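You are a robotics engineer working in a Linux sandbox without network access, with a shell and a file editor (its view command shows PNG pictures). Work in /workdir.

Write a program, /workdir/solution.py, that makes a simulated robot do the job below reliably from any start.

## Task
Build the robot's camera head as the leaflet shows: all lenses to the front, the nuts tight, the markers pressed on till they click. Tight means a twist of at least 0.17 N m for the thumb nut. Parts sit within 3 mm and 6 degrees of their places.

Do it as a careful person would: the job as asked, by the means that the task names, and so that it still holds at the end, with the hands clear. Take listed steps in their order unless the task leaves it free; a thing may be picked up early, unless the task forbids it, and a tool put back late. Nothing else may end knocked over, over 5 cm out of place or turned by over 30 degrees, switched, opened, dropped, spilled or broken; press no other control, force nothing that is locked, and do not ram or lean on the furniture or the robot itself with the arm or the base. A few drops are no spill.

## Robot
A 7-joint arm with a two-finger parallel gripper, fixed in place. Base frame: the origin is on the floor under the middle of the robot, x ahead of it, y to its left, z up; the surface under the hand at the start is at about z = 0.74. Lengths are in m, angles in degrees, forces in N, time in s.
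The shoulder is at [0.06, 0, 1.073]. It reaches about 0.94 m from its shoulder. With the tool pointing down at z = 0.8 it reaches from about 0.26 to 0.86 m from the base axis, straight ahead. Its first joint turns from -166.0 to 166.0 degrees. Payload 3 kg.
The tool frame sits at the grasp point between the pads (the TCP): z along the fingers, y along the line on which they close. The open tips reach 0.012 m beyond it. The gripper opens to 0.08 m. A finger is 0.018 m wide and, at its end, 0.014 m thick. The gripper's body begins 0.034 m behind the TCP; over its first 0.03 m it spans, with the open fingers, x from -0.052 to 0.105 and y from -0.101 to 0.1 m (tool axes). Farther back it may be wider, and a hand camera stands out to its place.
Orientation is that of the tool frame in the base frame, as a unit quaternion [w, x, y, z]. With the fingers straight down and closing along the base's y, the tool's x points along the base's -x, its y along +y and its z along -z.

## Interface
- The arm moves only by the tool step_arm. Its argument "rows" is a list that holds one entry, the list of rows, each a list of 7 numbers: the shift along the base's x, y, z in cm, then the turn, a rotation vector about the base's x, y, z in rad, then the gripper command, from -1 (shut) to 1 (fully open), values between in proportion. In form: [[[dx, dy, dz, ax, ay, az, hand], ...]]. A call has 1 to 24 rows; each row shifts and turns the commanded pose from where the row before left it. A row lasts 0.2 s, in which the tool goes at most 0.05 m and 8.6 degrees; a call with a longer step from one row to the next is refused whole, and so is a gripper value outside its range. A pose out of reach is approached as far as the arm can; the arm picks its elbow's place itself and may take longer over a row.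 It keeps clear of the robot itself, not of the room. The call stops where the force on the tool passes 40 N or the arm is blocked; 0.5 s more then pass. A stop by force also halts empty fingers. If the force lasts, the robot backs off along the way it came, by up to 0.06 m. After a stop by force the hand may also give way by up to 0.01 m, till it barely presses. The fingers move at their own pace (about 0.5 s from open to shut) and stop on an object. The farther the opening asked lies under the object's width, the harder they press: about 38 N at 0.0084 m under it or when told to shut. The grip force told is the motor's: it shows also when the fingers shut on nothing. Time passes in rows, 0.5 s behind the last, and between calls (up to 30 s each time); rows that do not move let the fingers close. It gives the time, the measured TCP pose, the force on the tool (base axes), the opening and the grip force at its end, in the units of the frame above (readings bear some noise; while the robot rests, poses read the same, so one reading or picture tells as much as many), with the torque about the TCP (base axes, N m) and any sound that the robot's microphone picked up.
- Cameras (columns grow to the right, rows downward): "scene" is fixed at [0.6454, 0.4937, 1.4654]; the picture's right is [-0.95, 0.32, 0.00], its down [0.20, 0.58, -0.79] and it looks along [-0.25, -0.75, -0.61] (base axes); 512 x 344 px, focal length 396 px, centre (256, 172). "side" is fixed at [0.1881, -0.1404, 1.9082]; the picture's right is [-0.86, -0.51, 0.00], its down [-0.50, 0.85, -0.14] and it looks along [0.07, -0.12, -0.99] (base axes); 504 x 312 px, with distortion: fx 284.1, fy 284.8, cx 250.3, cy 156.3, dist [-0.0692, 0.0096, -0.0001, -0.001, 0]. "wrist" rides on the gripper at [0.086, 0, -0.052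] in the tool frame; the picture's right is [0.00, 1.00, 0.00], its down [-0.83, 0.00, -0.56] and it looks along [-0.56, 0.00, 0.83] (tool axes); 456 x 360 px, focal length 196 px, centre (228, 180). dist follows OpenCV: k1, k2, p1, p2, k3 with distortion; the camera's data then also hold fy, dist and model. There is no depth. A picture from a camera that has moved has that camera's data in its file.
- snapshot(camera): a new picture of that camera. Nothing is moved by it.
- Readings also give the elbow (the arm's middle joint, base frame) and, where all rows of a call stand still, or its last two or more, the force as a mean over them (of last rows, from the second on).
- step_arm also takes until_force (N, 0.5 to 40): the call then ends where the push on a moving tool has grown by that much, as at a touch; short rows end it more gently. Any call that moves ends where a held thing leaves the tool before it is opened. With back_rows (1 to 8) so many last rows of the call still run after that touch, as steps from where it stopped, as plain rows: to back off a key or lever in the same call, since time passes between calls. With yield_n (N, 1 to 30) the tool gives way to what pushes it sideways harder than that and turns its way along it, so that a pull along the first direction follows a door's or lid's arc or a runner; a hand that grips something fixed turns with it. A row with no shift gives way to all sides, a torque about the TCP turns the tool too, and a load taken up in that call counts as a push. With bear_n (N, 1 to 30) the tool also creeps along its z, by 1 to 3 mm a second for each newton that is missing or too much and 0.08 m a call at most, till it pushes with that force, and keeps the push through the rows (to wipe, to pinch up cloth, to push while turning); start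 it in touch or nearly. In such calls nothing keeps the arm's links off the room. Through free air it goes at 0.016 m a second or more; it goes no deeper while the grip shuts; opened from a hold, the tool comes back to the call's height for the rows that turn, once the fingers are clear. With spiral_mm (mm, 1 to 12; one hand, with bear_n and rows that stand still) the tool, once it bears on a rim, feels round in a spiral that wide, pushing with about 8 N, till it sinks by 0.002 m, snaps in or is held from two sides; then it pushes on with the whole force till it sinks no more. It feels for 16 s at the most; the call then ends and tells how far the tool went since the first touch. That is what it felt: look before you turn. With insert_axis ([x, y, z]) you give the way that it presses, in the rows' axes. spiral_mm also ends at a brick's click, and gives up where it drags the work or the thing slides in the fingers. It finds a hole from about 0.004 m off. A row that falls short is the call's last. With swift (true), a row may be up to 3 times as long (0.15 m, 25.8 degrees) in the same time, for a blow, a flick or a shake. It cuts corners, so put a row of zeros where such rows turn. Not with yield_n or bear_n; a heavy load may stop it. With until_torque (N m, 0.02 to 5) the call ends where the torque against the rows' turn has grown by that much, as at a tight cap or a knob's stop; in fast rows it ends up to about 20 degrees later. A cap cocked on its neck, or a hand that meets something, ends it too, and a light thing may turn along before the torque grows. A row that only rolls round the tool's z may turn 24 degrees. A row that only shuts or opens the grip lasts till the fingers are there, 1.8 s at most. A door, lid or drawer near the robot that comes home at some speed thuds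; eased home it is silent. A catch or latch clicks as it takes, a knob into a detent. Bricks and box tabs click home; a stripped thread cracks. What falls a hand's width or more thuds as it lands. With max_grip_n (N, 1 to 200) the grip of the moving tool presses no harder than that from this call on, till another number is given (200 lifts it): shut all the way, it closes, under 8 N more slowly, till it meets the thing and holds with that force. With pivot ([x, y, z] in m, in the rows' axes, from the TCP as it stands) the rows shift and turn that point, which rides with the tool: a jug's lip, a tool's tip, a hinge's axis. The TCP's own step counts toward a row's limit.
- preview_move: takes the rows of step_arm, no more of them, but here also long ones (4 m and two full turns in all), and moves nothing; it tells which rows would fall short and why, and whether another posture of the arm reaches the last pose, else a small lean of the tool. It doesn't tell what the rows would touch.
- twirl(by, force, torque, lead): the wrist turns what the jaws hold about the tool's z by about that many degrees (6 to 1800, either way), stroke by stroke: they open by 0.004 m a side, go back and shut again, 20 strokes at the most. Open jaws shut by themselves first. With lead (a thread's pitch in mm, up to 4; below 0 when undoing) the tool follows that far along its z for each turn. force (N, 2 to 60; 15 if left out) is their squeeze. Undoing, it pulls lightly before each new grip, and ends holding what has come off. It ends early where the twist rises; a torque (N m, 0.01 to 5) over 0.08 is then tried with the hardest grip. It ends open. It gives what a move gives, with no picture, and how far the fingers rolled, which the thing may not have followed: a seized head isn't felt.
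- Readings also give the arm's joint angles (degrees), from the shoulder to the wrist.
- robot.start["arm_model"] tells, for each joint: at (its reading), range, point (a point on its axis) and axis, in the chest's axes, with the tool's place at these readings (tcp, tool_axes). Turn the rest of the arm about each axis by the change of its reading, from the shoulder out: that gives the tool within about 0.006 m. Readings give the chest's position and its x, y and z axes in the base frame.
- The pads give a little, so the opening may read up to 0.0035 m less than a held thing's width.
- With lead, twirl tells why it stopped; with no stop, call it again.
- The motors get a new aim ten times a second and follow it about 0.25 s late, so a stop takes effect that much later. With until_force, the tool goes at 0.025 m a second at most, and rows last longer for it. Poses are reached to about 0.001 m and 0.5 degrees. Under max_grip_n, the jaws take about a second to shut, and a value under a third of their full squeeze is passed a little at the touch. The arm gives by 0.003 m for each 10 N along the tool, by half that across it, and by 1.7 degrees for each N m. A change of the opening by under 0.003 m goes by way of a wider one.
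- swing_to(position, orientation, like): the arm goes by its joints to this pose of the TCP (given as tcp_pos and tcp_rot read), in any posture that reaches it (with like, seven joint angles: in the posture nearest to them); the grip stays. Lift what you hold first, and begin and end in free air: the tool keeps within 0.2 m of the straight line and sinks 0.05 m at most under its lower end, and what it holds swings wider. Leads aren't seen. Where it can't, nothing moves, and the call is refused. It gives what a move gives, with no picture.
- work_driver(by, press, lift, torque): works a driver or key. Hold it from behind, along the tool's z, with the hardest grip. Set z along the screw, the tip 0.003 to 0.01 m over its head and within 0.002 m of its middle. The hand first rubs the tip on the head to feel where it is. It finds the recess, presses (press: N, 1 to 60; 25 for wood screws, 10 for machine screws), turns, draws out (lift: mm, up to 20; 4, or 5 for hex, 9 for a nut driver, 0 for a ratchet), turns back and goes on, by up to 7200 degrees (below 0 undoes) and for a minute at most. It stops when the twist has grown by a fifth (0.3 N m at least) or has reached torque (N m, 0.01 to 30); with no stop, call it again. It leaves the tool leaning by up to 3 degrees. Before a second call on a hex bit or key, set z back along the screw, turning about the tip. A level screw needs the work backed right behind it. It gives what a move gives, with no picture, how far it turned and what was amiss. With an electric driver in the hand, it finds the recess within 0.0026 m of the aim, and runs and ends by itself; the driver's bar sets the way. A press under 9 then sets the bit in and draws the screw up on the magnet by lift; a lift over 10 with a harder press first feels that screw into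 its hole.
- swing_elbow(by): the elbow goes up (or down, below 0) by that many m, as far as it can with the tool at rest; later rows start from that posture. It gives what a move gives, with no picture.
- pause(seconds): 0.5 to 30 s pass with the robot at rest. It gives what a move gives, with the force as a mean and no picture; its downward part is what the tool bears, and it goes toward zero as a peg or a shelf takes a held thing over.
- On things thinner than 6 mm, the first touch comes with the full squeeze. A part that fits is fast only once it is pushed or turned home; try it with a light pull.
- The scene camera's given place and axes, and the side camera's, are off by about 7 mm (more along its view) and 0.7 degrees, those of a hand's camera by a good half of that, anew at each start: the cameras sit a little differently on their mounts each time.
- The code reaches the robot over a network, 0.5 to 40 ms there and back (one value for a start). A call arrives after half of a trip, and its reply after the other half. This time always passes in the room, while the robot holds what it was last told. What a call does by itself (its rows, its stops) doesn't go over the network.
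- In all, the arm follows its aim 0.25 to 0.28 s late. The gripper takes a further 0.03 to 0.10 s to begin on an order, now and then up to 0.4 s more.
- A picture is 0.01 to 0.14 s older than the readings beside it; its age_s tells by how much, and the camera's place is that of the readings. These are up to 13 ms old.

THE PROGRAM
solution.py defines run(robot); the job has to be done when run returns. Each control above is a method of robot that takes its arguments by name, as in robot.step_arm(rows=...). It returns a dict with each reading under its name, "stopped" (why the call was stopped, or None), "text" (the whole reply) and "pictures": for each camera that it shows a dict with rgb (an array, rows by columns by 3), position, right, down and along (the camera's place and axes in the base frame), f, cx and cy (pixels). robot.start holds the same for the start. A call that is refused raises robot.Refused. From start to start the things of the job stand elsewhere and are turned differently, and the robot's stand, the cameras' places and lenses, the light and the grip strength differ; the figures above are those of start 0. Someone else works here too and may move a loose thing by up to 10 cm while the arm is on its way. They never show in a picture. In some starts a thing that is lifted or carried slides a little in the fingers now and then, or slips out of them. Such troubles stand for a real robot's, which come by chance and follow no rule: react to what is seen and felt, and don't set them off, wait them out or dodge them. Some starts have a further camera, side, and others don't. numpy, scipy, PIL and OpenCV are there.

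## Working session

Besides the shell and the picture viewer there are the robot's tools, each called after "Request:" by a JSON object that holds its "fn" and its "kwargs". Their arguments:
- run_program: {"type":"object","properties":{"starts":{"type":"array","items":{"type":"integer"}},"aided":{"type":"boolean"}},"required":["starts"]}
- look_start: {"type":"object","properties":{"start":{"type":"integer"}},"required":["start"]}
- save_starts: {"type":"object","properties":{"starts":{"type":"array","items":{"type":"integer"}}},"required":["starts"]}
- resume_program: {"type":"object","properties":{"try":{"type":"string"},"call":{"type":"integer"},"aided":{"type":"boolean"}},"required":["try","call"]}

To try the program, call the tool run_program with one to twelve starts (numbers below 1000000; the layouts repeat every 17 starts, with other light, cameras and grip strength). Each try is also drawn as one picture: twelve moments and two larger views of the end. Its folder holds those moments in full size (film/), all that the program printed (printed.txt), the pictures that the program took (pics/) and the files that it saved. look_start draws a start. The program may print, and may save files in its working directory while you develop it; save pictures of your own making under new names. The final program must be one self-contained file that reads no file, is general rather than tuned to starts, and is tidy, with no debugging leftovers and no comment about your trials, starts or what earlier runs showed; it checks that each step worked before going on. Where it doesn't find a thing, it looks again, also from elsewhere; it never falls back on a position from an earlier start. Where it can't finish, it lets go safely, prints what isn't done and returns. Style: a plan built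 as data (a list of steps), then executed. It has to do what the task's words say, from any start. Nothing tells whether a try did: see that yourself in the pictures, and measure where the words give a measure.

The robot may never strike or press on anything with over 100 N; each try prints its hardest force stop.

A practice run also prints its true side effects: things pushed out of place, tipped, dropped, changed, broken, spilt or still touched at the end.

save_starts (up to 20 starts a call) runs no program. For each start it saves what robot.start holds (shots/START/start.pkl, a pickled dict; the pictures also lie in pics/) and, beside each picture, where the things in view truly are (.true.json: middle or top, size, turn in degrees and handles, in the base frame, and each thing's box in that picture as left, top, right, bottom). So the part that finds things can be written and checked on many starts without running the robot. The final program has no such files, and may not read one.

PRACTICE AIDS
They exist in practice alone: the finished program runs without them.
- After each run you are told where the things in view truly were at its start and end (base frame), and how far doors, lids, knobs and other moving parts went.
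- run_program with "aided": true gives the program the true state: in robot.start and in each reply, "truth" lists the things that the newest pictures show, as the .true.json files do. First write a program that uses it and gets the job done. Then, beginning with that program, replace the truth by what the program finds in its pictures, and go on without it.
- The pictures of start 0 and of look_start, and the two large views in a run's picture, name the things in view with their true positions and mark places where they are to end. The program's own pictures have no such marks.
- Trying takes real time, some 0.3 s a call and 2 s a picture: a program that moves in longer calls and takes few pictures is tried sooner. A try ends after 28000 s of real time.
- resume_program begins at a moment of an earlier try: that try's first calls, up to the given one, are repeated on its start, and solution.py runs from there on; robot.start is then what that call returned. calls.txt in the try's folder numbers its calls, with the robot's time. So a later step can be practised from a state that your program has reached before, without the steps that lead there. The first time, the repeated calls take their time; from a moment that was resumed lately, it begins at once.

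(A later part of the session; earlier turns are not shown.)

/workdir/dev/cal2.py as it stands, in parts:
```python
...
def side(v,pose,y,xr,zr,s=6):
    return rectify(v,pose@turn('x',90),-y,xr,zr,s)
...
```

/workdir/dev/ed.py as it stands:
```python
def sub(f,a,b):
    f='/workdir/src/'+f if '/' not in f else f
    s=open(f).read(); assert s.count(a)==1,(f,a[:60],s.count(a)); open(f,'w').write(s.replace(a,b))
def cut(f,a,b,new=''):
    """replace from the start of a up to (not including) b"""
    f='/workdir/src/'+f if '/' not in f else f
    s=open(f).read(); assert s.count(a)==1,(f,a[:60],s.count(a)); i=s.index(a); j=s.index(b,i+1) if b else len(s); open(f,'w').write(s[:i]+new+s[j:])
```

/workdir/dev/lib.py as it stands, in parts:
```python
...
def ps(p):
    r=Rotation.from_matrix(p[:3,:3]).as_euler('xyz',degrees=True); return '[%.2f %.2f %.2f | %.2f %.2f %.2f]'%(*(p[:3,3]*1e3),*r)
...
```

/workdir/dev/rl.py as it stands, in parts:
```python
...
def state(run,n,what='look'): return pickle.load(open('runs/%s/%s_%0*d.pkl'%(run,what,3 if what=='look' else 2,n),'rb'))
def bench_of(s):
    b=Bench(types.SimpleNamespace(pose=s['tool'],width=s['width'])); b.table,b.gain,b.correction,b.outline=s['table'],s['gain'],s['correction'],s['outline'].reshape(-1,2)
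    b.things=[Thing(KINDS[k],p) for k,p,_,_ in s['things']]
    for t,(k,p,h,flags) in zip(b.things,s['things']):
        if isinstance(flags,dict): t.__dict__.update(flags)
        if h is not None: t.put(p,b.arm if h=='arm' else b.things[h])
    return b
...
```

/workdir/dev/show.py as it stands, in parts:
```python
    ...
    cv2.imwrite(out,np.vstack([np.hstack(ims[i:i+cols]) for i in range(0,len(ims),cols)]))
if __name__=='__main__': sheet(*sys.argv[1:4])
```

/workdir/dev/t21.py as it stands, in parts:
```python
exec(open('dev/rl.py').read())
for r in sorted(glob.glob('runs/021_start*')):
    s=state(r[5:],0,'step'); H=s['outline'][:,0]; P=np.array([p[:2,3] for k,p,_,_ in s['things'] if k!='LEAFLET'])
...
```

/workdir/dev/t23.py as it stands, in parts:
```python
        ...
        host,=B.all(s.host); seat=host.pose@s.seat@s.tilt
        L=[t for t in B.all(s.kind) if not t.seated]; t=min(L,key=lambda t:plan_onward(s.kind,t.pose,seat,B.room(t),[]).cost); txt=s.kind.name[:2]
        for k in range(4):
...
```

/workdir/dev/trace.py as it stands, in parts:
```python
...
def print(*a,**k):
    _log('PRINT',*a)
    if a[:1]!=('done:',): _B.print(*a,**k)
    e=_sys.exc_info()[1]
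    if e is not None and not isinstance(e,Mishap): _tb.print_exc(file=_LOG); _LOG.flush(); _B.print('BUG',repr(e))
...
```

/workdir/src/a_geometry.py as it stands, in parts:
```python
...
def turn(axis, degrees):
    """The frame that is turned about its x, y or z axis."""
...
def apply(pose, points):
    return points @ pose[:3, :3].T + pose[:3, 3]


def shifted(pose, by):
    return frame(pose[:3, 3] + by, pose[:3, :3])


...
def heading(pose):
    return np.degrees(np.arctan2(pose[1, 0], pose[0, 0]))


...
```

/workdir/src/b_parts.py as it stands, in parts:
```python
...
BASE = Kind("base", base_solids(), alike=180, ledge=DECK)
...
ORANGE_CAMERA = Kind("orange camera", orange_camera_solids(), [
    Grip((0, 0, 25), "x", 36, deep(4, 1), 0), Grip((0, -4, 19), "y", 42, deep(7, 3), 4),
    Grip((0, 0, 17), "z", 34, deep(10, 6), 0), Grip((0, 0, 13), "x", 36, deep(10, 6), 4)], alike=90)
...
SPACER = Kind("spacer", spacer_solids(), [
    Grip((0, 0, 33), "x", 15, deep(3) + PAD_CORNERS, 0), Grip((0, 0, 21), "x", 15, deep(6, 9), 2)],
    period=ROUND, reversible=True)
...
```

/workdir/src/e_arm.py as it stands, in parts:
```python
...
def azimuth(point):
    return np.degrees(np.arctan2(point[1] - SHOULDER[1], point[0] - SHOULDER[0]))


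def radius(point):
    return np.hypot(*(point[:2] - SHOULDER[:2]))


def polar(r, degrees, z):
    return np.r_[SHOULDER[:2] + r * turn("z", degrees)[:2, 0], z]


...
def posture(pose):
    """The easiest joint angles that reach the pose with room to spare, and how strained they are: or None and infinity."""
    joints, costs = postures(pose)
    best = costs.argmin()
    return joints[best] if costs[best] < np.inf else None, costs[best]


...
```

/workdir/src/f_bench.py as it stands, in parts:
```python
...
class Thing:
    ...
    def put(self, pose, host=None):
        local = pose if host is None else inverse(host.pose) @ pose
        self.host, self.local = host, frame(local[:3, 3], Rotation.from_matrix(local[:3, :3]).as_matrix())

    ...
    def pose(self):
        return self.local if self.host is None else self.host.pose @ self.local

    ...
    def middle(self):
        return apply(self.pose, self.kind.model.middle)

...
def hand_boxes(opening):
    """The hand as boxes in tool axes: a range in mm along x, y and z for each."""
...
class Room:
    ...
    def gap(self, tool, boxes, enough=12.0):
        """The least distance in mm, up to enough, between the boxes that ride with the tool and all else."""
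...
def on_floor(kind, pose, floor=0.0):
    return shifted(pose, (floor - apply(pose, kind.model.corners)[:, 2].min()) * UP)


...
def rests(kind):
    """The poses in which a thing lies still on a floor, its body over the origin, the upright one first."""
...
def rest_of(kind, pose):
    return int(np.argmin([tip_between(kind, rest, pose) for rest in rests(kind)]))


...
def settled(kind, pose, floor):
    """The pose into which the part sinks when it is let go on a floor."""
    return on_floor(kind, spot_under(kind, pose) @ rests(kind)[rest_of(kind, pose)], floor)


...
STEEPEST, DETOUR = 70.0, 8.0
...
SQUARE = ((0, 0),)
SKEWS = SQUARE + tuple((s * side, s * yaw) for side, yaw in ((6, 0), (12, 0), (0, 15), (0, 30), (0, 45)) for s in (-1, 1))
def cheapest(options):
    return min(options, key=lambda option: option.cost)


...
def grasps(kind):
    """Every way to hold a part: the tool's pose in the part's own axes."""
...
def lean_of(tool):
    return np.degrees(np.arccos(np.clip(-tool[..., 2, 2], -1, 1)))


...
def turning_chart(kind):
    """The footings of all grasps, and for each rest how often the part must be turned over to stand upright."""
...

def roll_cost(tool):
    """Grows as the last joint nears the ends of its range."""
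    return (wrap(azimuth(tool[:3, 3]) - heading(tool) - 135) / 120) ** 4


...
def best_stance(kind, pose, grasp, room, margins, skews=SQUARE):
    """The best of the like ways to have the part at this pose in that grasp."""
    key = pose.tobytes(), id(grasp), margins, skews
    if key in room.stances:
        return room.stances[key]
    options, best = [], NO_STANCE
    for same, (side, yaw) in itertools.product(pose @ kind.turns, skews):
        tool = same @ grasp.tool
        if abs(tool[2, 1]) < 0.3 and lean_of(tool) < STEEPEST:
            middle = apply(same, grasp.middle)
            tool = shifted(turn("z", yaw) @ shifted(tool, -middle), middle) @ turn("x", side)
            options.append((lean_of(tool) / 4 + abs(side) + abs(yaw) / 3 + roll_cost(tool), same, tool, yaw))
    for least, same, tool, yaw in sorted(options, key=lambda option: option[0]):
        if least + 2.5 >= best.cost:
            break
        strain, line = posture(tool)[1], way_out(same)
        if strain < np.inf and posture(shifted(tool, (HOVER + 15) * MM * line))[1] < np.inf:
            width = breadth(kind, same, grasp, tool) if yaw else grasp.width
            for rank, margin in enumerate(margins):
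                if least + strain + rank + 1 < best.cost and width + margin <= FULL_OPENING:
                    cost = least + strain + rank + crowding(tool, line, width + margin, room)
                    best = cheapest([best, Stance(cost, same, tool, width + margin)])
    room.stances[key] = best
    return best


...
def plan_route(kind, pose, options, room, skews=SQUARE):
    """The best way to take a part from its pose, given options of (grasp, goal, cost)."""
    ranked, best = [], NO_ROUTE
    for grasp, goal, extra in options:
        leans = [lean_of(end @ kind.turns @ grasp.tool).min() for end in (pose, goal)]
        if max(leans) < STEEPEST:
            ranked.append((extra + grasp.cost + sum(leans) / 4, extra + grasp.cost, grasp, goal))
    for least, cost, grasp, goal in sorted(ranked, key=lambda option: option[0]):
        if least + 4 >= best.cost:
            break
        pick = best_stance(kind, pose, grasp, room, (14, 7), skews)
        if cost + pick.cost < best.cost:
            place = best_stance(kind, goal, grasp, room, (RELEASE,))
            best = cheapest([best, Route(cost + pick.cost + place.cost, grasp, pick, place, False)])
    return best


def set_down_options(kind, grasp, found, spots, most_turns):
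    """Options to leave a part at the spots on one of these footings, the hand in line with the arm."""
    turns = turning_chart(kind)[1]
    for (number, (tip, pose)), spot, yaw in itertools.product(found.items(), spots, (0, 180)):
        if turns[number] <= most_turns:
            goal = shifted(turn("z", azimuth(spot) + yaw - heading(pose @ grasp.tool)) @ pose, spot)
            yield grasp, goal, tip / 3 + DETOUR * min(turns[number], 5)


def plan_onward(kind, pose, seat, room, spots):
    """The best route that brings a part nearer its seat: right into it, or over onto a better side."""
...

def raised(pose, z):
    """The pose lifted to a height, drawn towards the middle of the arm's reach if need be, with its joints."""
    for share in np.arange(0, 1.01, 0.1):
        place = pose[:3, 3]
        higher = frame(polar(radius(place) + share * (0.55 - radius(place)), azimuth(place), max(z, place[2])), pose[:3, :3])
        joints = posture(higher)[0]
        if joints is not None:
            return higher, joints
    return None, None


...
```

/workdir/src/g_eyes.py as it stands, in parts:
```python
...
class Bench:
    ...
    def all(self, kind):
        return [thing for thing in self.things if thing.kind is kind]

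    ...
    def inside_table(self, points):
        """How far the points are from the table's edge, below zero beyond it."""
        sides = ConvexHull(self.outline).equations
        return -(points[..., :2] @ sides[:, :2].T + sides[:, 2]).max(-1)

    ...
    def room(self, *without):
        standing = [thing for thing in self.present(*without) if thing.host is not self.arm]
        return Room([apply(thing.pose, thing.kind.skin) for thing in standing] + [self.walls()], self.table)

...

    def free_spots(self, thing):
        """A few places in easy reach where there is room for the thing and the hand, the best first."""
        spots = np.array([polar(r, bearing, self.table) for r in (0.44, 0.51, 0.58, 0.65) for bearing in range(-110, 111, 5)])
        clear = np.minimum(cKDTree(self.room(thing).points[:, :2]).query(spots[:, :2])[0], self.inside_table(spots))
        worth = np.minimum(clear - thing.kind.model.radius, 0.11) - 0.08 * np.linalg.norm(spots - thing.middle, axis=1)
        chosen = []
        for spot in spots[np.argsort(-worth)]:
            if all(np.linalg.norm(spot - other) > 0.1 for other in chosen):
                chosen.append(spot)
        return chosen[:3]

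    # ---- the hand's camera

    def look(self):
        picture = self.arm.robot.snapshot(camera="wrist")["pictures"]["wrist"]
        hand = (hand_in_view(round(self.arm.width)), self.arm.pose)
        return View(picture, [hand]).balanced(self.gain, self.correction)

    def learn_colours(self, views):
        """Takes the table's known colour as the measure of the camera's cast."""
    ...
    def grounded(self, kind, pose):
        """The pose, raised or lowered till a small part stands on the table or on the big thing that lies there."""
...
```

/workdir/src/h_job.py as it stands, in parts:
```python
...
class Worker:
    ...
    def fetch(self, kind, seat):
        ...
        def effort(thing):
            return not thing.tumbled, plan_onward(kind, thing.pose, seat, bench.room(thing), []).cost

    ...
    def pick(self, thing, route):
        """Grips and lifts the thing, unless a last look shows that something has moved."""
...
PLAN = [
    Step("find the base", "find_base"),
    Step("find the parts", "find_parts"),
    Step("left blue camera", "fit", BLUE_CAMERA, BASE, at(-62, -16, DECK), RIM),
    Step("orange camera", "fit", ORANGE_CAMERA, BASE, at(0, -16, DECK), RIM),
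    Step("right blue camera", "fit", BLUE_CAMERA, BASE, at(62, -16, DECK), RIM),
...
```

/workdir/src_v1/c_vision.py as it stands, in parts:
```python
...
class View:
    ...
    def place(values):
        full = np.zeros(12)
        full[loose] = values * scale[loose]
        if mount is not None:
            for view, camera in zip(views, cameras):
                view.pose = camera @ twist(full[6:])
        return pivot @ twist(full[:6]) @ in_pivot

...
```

```bash
cd /workdir && cat > /tmp/t.py <<'E'
exec(open('dev/rl.py').read())
B=bench_of(state('022_start6',26)); t=B.all(ORANGE_CAMERA)[0]; s=PLAN[3]; seat=B.all(BASE)[0].pose@s.seat; kind=t.kind; R=B.room(t); spots=B.free_spots(t)
print([(np.round(p,2),round(radius(p),2),round(cKDTree(R.points[:,:2]).query(p[:2])[0],3)) for p in spots])
chart,turns=turning_chart(kind); n=rest_of(kind,t.pose)
C=[(g,f) for g,f in zip(grasps(kind),chart) if n in f and 0 in f]
print(len(C),[(int(lean_of(f[n][1]@g.tool)),f[n][0],int(lean_of(f[0][1]@g.tool)),f[0][0],g.width,g.cost) for g,f in C])
for g,f in C:
  if f[n][0]==0:
    for gg,goal,c in set_down_options(kind,g,f,spots[:1],0):
        tool=goal@g.tool; print('place',ps(tool),posture(tool)[1],R.gap(tool,hand_boxes(g.width+5)))
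E
timeout 250 python /tmp/t.py 2>&1 | grep -v Warn | cut -c1-900 | head -30
```

```text
[(array([0.12, 0.65, 0.74]), np.float64(0.65), 0.112), (array([0.48, 0.5 , 0.74]), np.float64(0.65), 0.079), (array([0.33, 0.59, 0.74]), np.float64(0.65), 0.069)]
24 [(36, 24, 29, 0, 42, 4.0), (32, 18, 40, 0, 42, 4.0), (34, 6, 50, 0, 42, 4.0), (30, 0, 53, 6, 42, 4.0), (20, 0, 57, 12, 42, 4.0), (10, 0, 55, 24, 42, 4.0), (53, 12, 24, 0, 42, 4.0), (54, 18, 18, 0, 42, 4.0), (53, 24, 11, 0, 42, 4.0), (30, 0, 36, 24, 42, 4.0), (39, 0, 32, 18, 42, 4.0), (49, 0, 34, 6, 42, 4.0), (53, 6, 30, 0, 42, 4.0), (32, 18, 40, 0, 42, 5.5), (27, 12, 50, 0, 42, 5.5), (30, 0, 53, 6, 42, 5.5), (20, 0, 52, 18, 42, 5.5), (10, 0, 55, 24, 42, 5.5), (53, 12, 24, 0, 42, 5.5), (54, 18, 18, 0, 42, 5.5), (53, 24, 11, 0, 42, 5.5), (39, 0, 32, 18, 42, 5.5), (49, 0, 34, 6, 42, 5.5), (53, 6, 30, 0, 42, 5.5)]
place [112.35 644.21 764.91 | 180.00 -54.00 85.00] inf 9.58416258715955
place [120.96 650.84 764.91 | -180.00 -54.00 -95.00] inf 0.0
place [112.49 645.90 765.79 | -180.00 -58.00 85.00] inf 3.2122336484194935
place [120.81 649.16 765.79 | -180.00 -58.00 -95.00] inf 0.0
place [112.83 649.79 767.87 | 180.00 -56.00 85.00] inf 10.17812869964696
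place [120.47 645.26 767.87 | -180.00 -56.00 -95.00] inf 0.0
place [120.32 643.58 769.61 | 180.00 36.00 85.00] 7.780489294202664e-05 0.0
place [112.98 651.47 769.61 | 180.00 36.00 -95.00] inf 3.635737295136998
place [120.45 645.02 769.05 | 180.00 32.00 85.00] 3.529318801898791e-05 0.0
place [112.85 650.03 769.05 | 180.00 32.00 -95.00] inf 11.058672496601085
place [120.80 649.10 766.60 | 180.00 34.00 85.00] 5.550022666050717e-05 0.0
place [112.50 645.95 766.60 | -180.00 34.00 -95.00] inf 4.605778597203014
place [112.63 647.44 762.56 | 180.00 -54.00 85.00] inf 7.233021577989662
place [120.67 647.62 762.56 | -180.00 -54.00 -95.00] inf 0.0
place [112.97 651.37 764.96 | 180.00 -52.00 85.00] inf 10.180434612871991
place [120.33 643.68 764.96 | -180.00 -52.00 -95.00] inf 0.0
place [113.12 653.10 765.63 | 180.00 -56.00 85.00] inf 7.941357085763934
place [120.18 641.96 765.63 | -180.00 -56.00 -95.00] inf 0.0
place [120.26 642.91 765.66 | 180.00 32.00 85.00] 3.421751484769445e-05 0.0
place [113.04 652.14 765.66 | 180.00 32.00 -95.00] inf 7.666480111975349
place [120.61 646.87 763.29 | 180.00 34.00 85.00] 5.189525803733144e-05 0.0
place [112.69 648.18 763.29 | -180.00 34.00 -95.00] inf 1.2896283069828707
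```

```bash
cd /workdir && python - <<'E'
exec(open('/workdir/dev/ed.py').read())
cut('g_eyes.py','    def free_spots(','    # ---- the hand\'s camera','''    def free_spots(self, thing):
        """Some places in easy reach where there is room for the thing and the hand, the best first."""
        spots = np.array([polar(r, bearing, self.table) for r in np.arange(0.4, 0.7, 0.03) for bearing in range(-110, 111, 3)])
        clear = np.minimum(cKDTree(self.room(thing).points[:, :2]).query(spots[:, :2])[0], 1.5 * self.inside_table(spots))
        clear -= thing.kind.model.radius
        worth = np.minimum(clear, 0.1) - 0.04 * np.linalg.norm(spots - thing.middle, axis=1)
        worth -= 0.15 * np.abs([radius(spot) - 0.52 for spot in spots])
        chosen = []
        for index in np.argsort(-worth):
            if clear[index] > 0.02 and all(np.linalg.norm(spots[index] - other) > 0.07 for other in chosen):
                chosen.append(spots[index])
        return chosen[:8]

''')
cut('f_bench.py','def set_down_options(','def raised(','''def turning_options(kind, number, spots):
    """The options to take a part from this rest and leave it at one of the spots on a better side."""
    chart, turns = turning_chart(kind)
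    for grasp, found in zip(grasps(kind), chart):
        better = [(tip, pose, turns[other]) for other, (tip, pose) in found.items() if turns[other] < turns[number]]
        if number in found and found[number][0] <= 6:
            for (tip, pose, left), (rank, spot), yaw in itertools.product(better, enumerate(spots), range(0, 360, 45)):
                goal = shifted(turn("z", azimuth(spot) + yaw - heading(pose @ grasp.tool)) @ pose, spot)
                yield grasp, goal, tip / 3 + rank / 2 + DETOUR * left


def plan_direct(kind, pose, seat, room):
    return plan_route(kind, pose, [(grasp, seat, 0) for grasp in grasps(kind)], room)._replace(final=True)


def plan_next(kind, pose, seat, room, spots):
    """The next route for a part: into its seat or over onto a better side.

    Where it lies awkwardly for that, it is first put on a free spot, turned as suits best."""
    number = rest_of(kind, pose)
    turnings = list(turning_options(kind, number, spots))

    def onward(start):
        return plan_route(kind, start, turnings, room) if number else plan_direct(kind, start, seat, room)

    best = onward(pose)
    if best.cost < np.inf and best.pick.cost < 1.5 * DETOUR + min(lean_of(best.pick.tool), 50 if number else 30) / 4:
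        return best
    yaws, skews = ([0], SQUARE) if kind.round and abs(pose[2, 2]) > 0.7 else (range(0, 360, 30), SKEWS)
    for tried, spot in enumerate(spots):
        if tried < 2 or best.cost == np.inf:
            goals = [shifted(turn("z", azimuth(spot) + yaw) @ rests(kind)[number], spot) for yaw in yaws]
            costs = [DETOUR + onward(goal).cost for goal in goals]
            options = [(grasp, goal, cost) for goal, cost in zip(goals, costs) if cost < best.cost for grasp in grasps(kind)]
            best = cheapest([best, plan_route(kind, pose, options, room, skews)])
    return best


''')
sub('h_job.py','return not thing.tumbled, plan_onward(kind, thing.pose, seat, bench.room(thing), []).cost','return -1 if thing.tumbled else plan_direct(kind, thing.pose, seat, bench.room(thing)).cost')
sub('/workdir/dev/t23.py','plan_onward(s.kind,t.pose,seat,B.room(t),[])','plan_direct(s.kind,t.pose,seat,B.room(t))')
E
cat > dev/t24.py <<'E'
"""Monte-Carlo: drops, planning only.  t24.py seed count [kindname]"""
exec(open('dev/rl.py').read())
import warnings; warnings.simplefilter('ignore')
runs=sorted(r[5:] for r in glob.glob('runs/021_start*') if not r.endswith('t4')); FIT=[s for s in PLAN if s.action=='fit' and (len(sys.argv)<4 or sys.argv[3] in s.kind.name)]
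def case(seed):
    rnd=np.random.default_rng(seed); run=runs[rnd.integers(len(runs))]; step=FIT[rnd.integers(len(FIT))]
    B=bench_of(state(run,0,'step')); B.outline=cv2.approxPolyDP(B.outline,0.01,True)[:,0]; base=B.all(BASE)[0]
    for s in PLAN:
        if s.action!='fit': continue
        host,=B.all(s.host); seat=host.pose@s.seat@s.tilt; t=min([t for t in B.all(s.kind) if not t.seated],key=lambda t:abs(radius(t.middle)-.55))
        if s is step: break
        t.put(host.pose@s.seat,base)
    kind=t.kind; turns=turning_chart(kind)[1]; n=rnd.choice([k for k,x in enumerate(turns) if x<np.inf and not (kind is SPACER and k==0)])
    while True:
        p=on_floor(kind,shifted(turn('z',rnd.uniform(0,360))@rests(kind)[n],np.r_[t.pose[:2,3]+rnd.normal(0,.045,2),0])); p=on_floor(kind,p,B.table)
        g=B.grounded(kind,p); 
        if B.inside_table(p[:3,3])>.02 and cKDTree(B.room(t).points).query(apply(g,kind.skin)[apply(g,kind.skin)[:,2]>apply(g,kind.skin)[:,2].min()+.005])[0].min()>.004 and g[2,3]-p[2,3]<.009: break
    t.put(g); return run,step,B,t,seat,n
if __name__=='__main__':
  for seed in range(int(sys.argv[1]),int(sys.argv[1])+int(sys.argv[2])):
    run,step,B,t,seat,n=case(seed); kind=t.kind; t0=time.time()
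    R=B.room(t); near=cKDTree(R.points[R.points[:,2]>B.table+.02][:,:2]).query(t.middle[:2])[0]; txt='%d %s %s r%d @%.2f near %.0f:'%(seed,run[9:],kind.name,n,radius(t.middle),near*1e3)
    for k in range(6):
        r=plan_next(kind,t.pose,seat,B.room(t),B.free_spots(t))
        if r.cost==np.inf: txt+=' FAIL'; break
        if r.final: txt+=' ok'; break
        txt+=' %.0f(%.0f/%.0f)r%d'%(r.cost,lean_of(r.pick.tool),lean_of(r.place.tool),rest_of(kind,r.place.pose)); t.put(settled(kind,r.place.pose,B.table))
    else: txt+=' LOOP'
    print(txt,'%.0fs'%(time.time()-t0),flush=True)
E
export OMP_NUM_THREADS=1 OPENBLAS_NUM_THREADS=1; (timeout 540 python dev/t24.py 0 100 > /tmp/a.txt 2>&1 & timeout 540 python dev/t24.py 100 100 > /tmp/b.txt 2>&1; wait); cat /tmp/a.txt /tmp/b.txt | wc -l;  cat /tmp/a.txt /tmp/b.txt | grep -v " ok"; head -24 /tmp/a.txt
```

```text
30
9 2 depth sensor r5 @0.53 near 78: 31(10/62)r0 FAIL 274s
108 0 depth sensor r5 @0.36 near 55: 33(20/46)r0 FAIL 242s
0 8 thumb nut r1 @0.37 near 121: 38(20/52)r0 ok 31s
1 3 thumb nut r2 @0.49 near 41: 69(50/28)r1 39(20/52)r0 ok 34s
2 8 spacer r1 @0.41 near 30: 51(20/58)r0 ok 40s
3 7 orange camera r1 @0.70 near 73: 30(20/58)r0 ok 0s
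4 6 lamp r5 @0.63 near 248: 35(30/54)r0 ok 2s
5 6 long marker r0 @0.50 near 163: ok 0s
6 2 thumb nut r1 @0.55 near 76: 42(20/52)r0 ok 15s
7 9 thumb nut r2 @0.45 near 81: 61(50/28)r1 50(10/56)r0 ok 6s
8 6 spacer r1 @0.71 near 62: 39(20/58)r0 ok 6s
9 2 depth sensor r5 @0.53 near 78: 31(10/62)r0 FAIL 274s
10 7 lamp r1 @0.48 near 128: 41(0/0)r1 31(30/54)r0 ok 9s
11 10 blue camera r4 @0.70 near 81: 43(20/52)r0 ok 1s
12 5 spacer r1 @0.69 near 182: 40(20/58)r0 ok 7s
```

```bash
cd /workdir && pkill -f t24.py; python - <<'E'
exec(open('/workdir/dev/ed.py').read())
sub('f_bench.py','if abs(tool[2, 1]) < 0.3 and','if abs(tool[2, 1]) < 0.45 and')
sub('f_bench.py','''def roll_cost(tool):''','''def lean_cost(degrees):
    return degrees / 5 + (degrees / 25) ** 2


def roll_cost(tool):''')
sub('f_bench.py','options.append((lean_of(tool) / 4 + abs(side)','options.append((lean_cost(lean_of(tool)) + abs(side)')
sub('f_bench.py','extra + grasp.cost + sum(leans) / 4,','extra + grasp.cost + sum(map(lean_cost, leans)),')
sub('f_bench.py','min(lean_of(best.pick.tool), 50 if number else 30) / 4:','lean_cost(min(lean_of(best.pick.tool), 50 if number else 30)):')
E
export OMP_NUM_THREADS=1 OPENBLAS_NUM_THREADS=1; (timeout 500 python dev/t24.py 9 100 > /tmp/a.txt 2>&1 & timeout 500 python dev/t24.py 108 100 > /tmp/b.txt 2>&1; wait); cat /tmp/a.txt /tmp/b.txt | wc -l;  cat /tmp/a.txt /tmp/b.txt | grep -v " ok"; echo; head -16 /tmp/a.txt
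```

```text
59
15 9 short marker r1 @0.30 near 55: FAIL 46s
123 0 short marker r1 @0.26 near 29: FAIL 41s
128 6 short marker r1 @0.41 near 30: FAIL 50s
139 2 top plate r0 @0.59 near 49: FAIL 1s

9 2 depth sensor r5 @0.53 near 78: 34(10/62)r0 ok 3s
10 7 lamp r1 @0.48 near 128: 42(0/0)r1 32(40/32)r0 ok 10s
11 10 blue camera r4 @0.70 near 81: 44(20/52)r0 ok 1s
12 5 spacer r1 @0.69 near 182: 42(20/58)r0 ok 9s
13 8 depth sensor r4 @0.59 near 32: 32(40/38)r0 ok 3s
14 10 long marker r1 @0.59 near 234: 66(2/2)r1 42(18/64)r0 ok 24s
15 9 short marker r1 @0.30 near 55: FAIL 46s
16 3 thumb nut r2 @0.55 near 44: 72(30/42)r1 42(20/52)r0 ok 45s
17 7 long marker r0 @0.48 near 245: ok 0s
18 8 spacer r1 @0.34 near 68: 45(20/58)r0 ok 7s
19 5 top plate r0 @0.73 near 57: ok 15s
20 8 spacer r1 @0.44 near 41: 63(0/0)r1 43(40/38)r0 ok 45s
21 12 long marker r0 @0.54 near 119: ok 0s
22 7 spacer r1 @0.73 near 172: 43(20/58)r0 ok 16s
23 0 short marker r0 @0.30 near 15: ok 0s
24 2 spacer r1 @0.49 near 72: 65(0/0)r1 45(40/39)r0 ok 43s
```

```bash
cd /workdir; ls; wc -l src/*.py; cat dev/build.py
```

```text
dev
pics
runs
shots
solution.py
src
src_v1
start0
v
  199 src/a_geometry.py
  186 src/b_parts.py
  224 src/c_vision.py
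  125 src/d_search.py
  163 src/e_arm.py
  351 src/f_bench.py
  270 src/g_eyes.py
  466 src/h_job.py
 1984 total
Marker: reply has 'heard: snap' (<=8N, last 1mm); ball grip pivots if pressed on pin top at 25N -> seat gently first. Thing.put must re-orthonormalise. pics/ of runs<=019 lost in restart; trace now stores pictures in look_NNN.pkl
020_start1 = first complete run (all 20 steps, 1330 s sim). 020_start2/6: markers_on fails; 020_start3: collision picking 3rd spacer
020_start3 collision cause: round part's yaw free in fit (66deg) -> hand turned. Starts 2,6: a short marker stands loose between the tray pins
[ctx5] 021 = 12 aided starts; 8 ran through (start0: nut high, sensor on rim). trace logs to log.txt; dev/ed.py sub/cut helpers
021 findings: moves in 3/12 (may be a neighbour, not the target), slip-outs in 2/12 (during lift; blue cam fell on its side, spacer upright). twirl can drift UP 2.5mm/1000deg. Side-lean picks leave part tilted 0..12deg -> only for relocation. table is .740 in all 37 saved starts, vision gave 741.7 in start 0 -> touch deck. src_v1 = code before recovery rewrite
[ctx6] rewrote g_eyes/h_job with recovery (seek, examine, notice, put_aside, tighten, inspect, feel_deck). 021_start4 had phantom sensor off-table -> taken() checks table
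"""build.py final | dev [stop_step] [extra.py] | resume RUN step_NN|look_NNN [stop_step] [extra.py]"""
import sys,glob,pickle,base64,zlib
src=''.join(open(f).read() for f in sorted(glob.glob('/workdir/src/*.py')))
a=sys.argv[1:]
extra=''.join(open(x).read() for x in a if x.endswith('.py')); a=[x for x in a if not x.endswith('.py')]
if a[0]!='final':
    src+=open('/workdir/dev/trace.py').read()
    if a[0]=='dev' and len(a)>1: src+='\n_S["stop"]=%d\n'%int(a[1])
    if a[0]=='resume':
        s=pickle.load(open('/workdir/runs/%s/%s.pkl'%(a[1],a[2]),'rb')); s.pop('png',0); s.pop('truth',0)
        src+='\n_S["resume"]=_pk.loads(_zl.decompress(_b64.b64decode(%r)))\n_S["stop"]=%d\nBench.learn_table_=Bench.learn_table\nBench.learn_table=lambda b,v:b.learn_table_(v) if v else None\n'%(base64.b64encode(zlib.compress(pickle.dumps(s))).decode(),int(a[3]) if len(a)>3 else 99)
        src=src.replace('[View(robot.start["pictures"]["scene"])]','[]')
        print('resume at call',s['calls'])
    src+=extra
open('/workdir/solution.py','w').write(src); compile(src,'solution.py','exec'); print(len(src.split('\n')),'lines')
```

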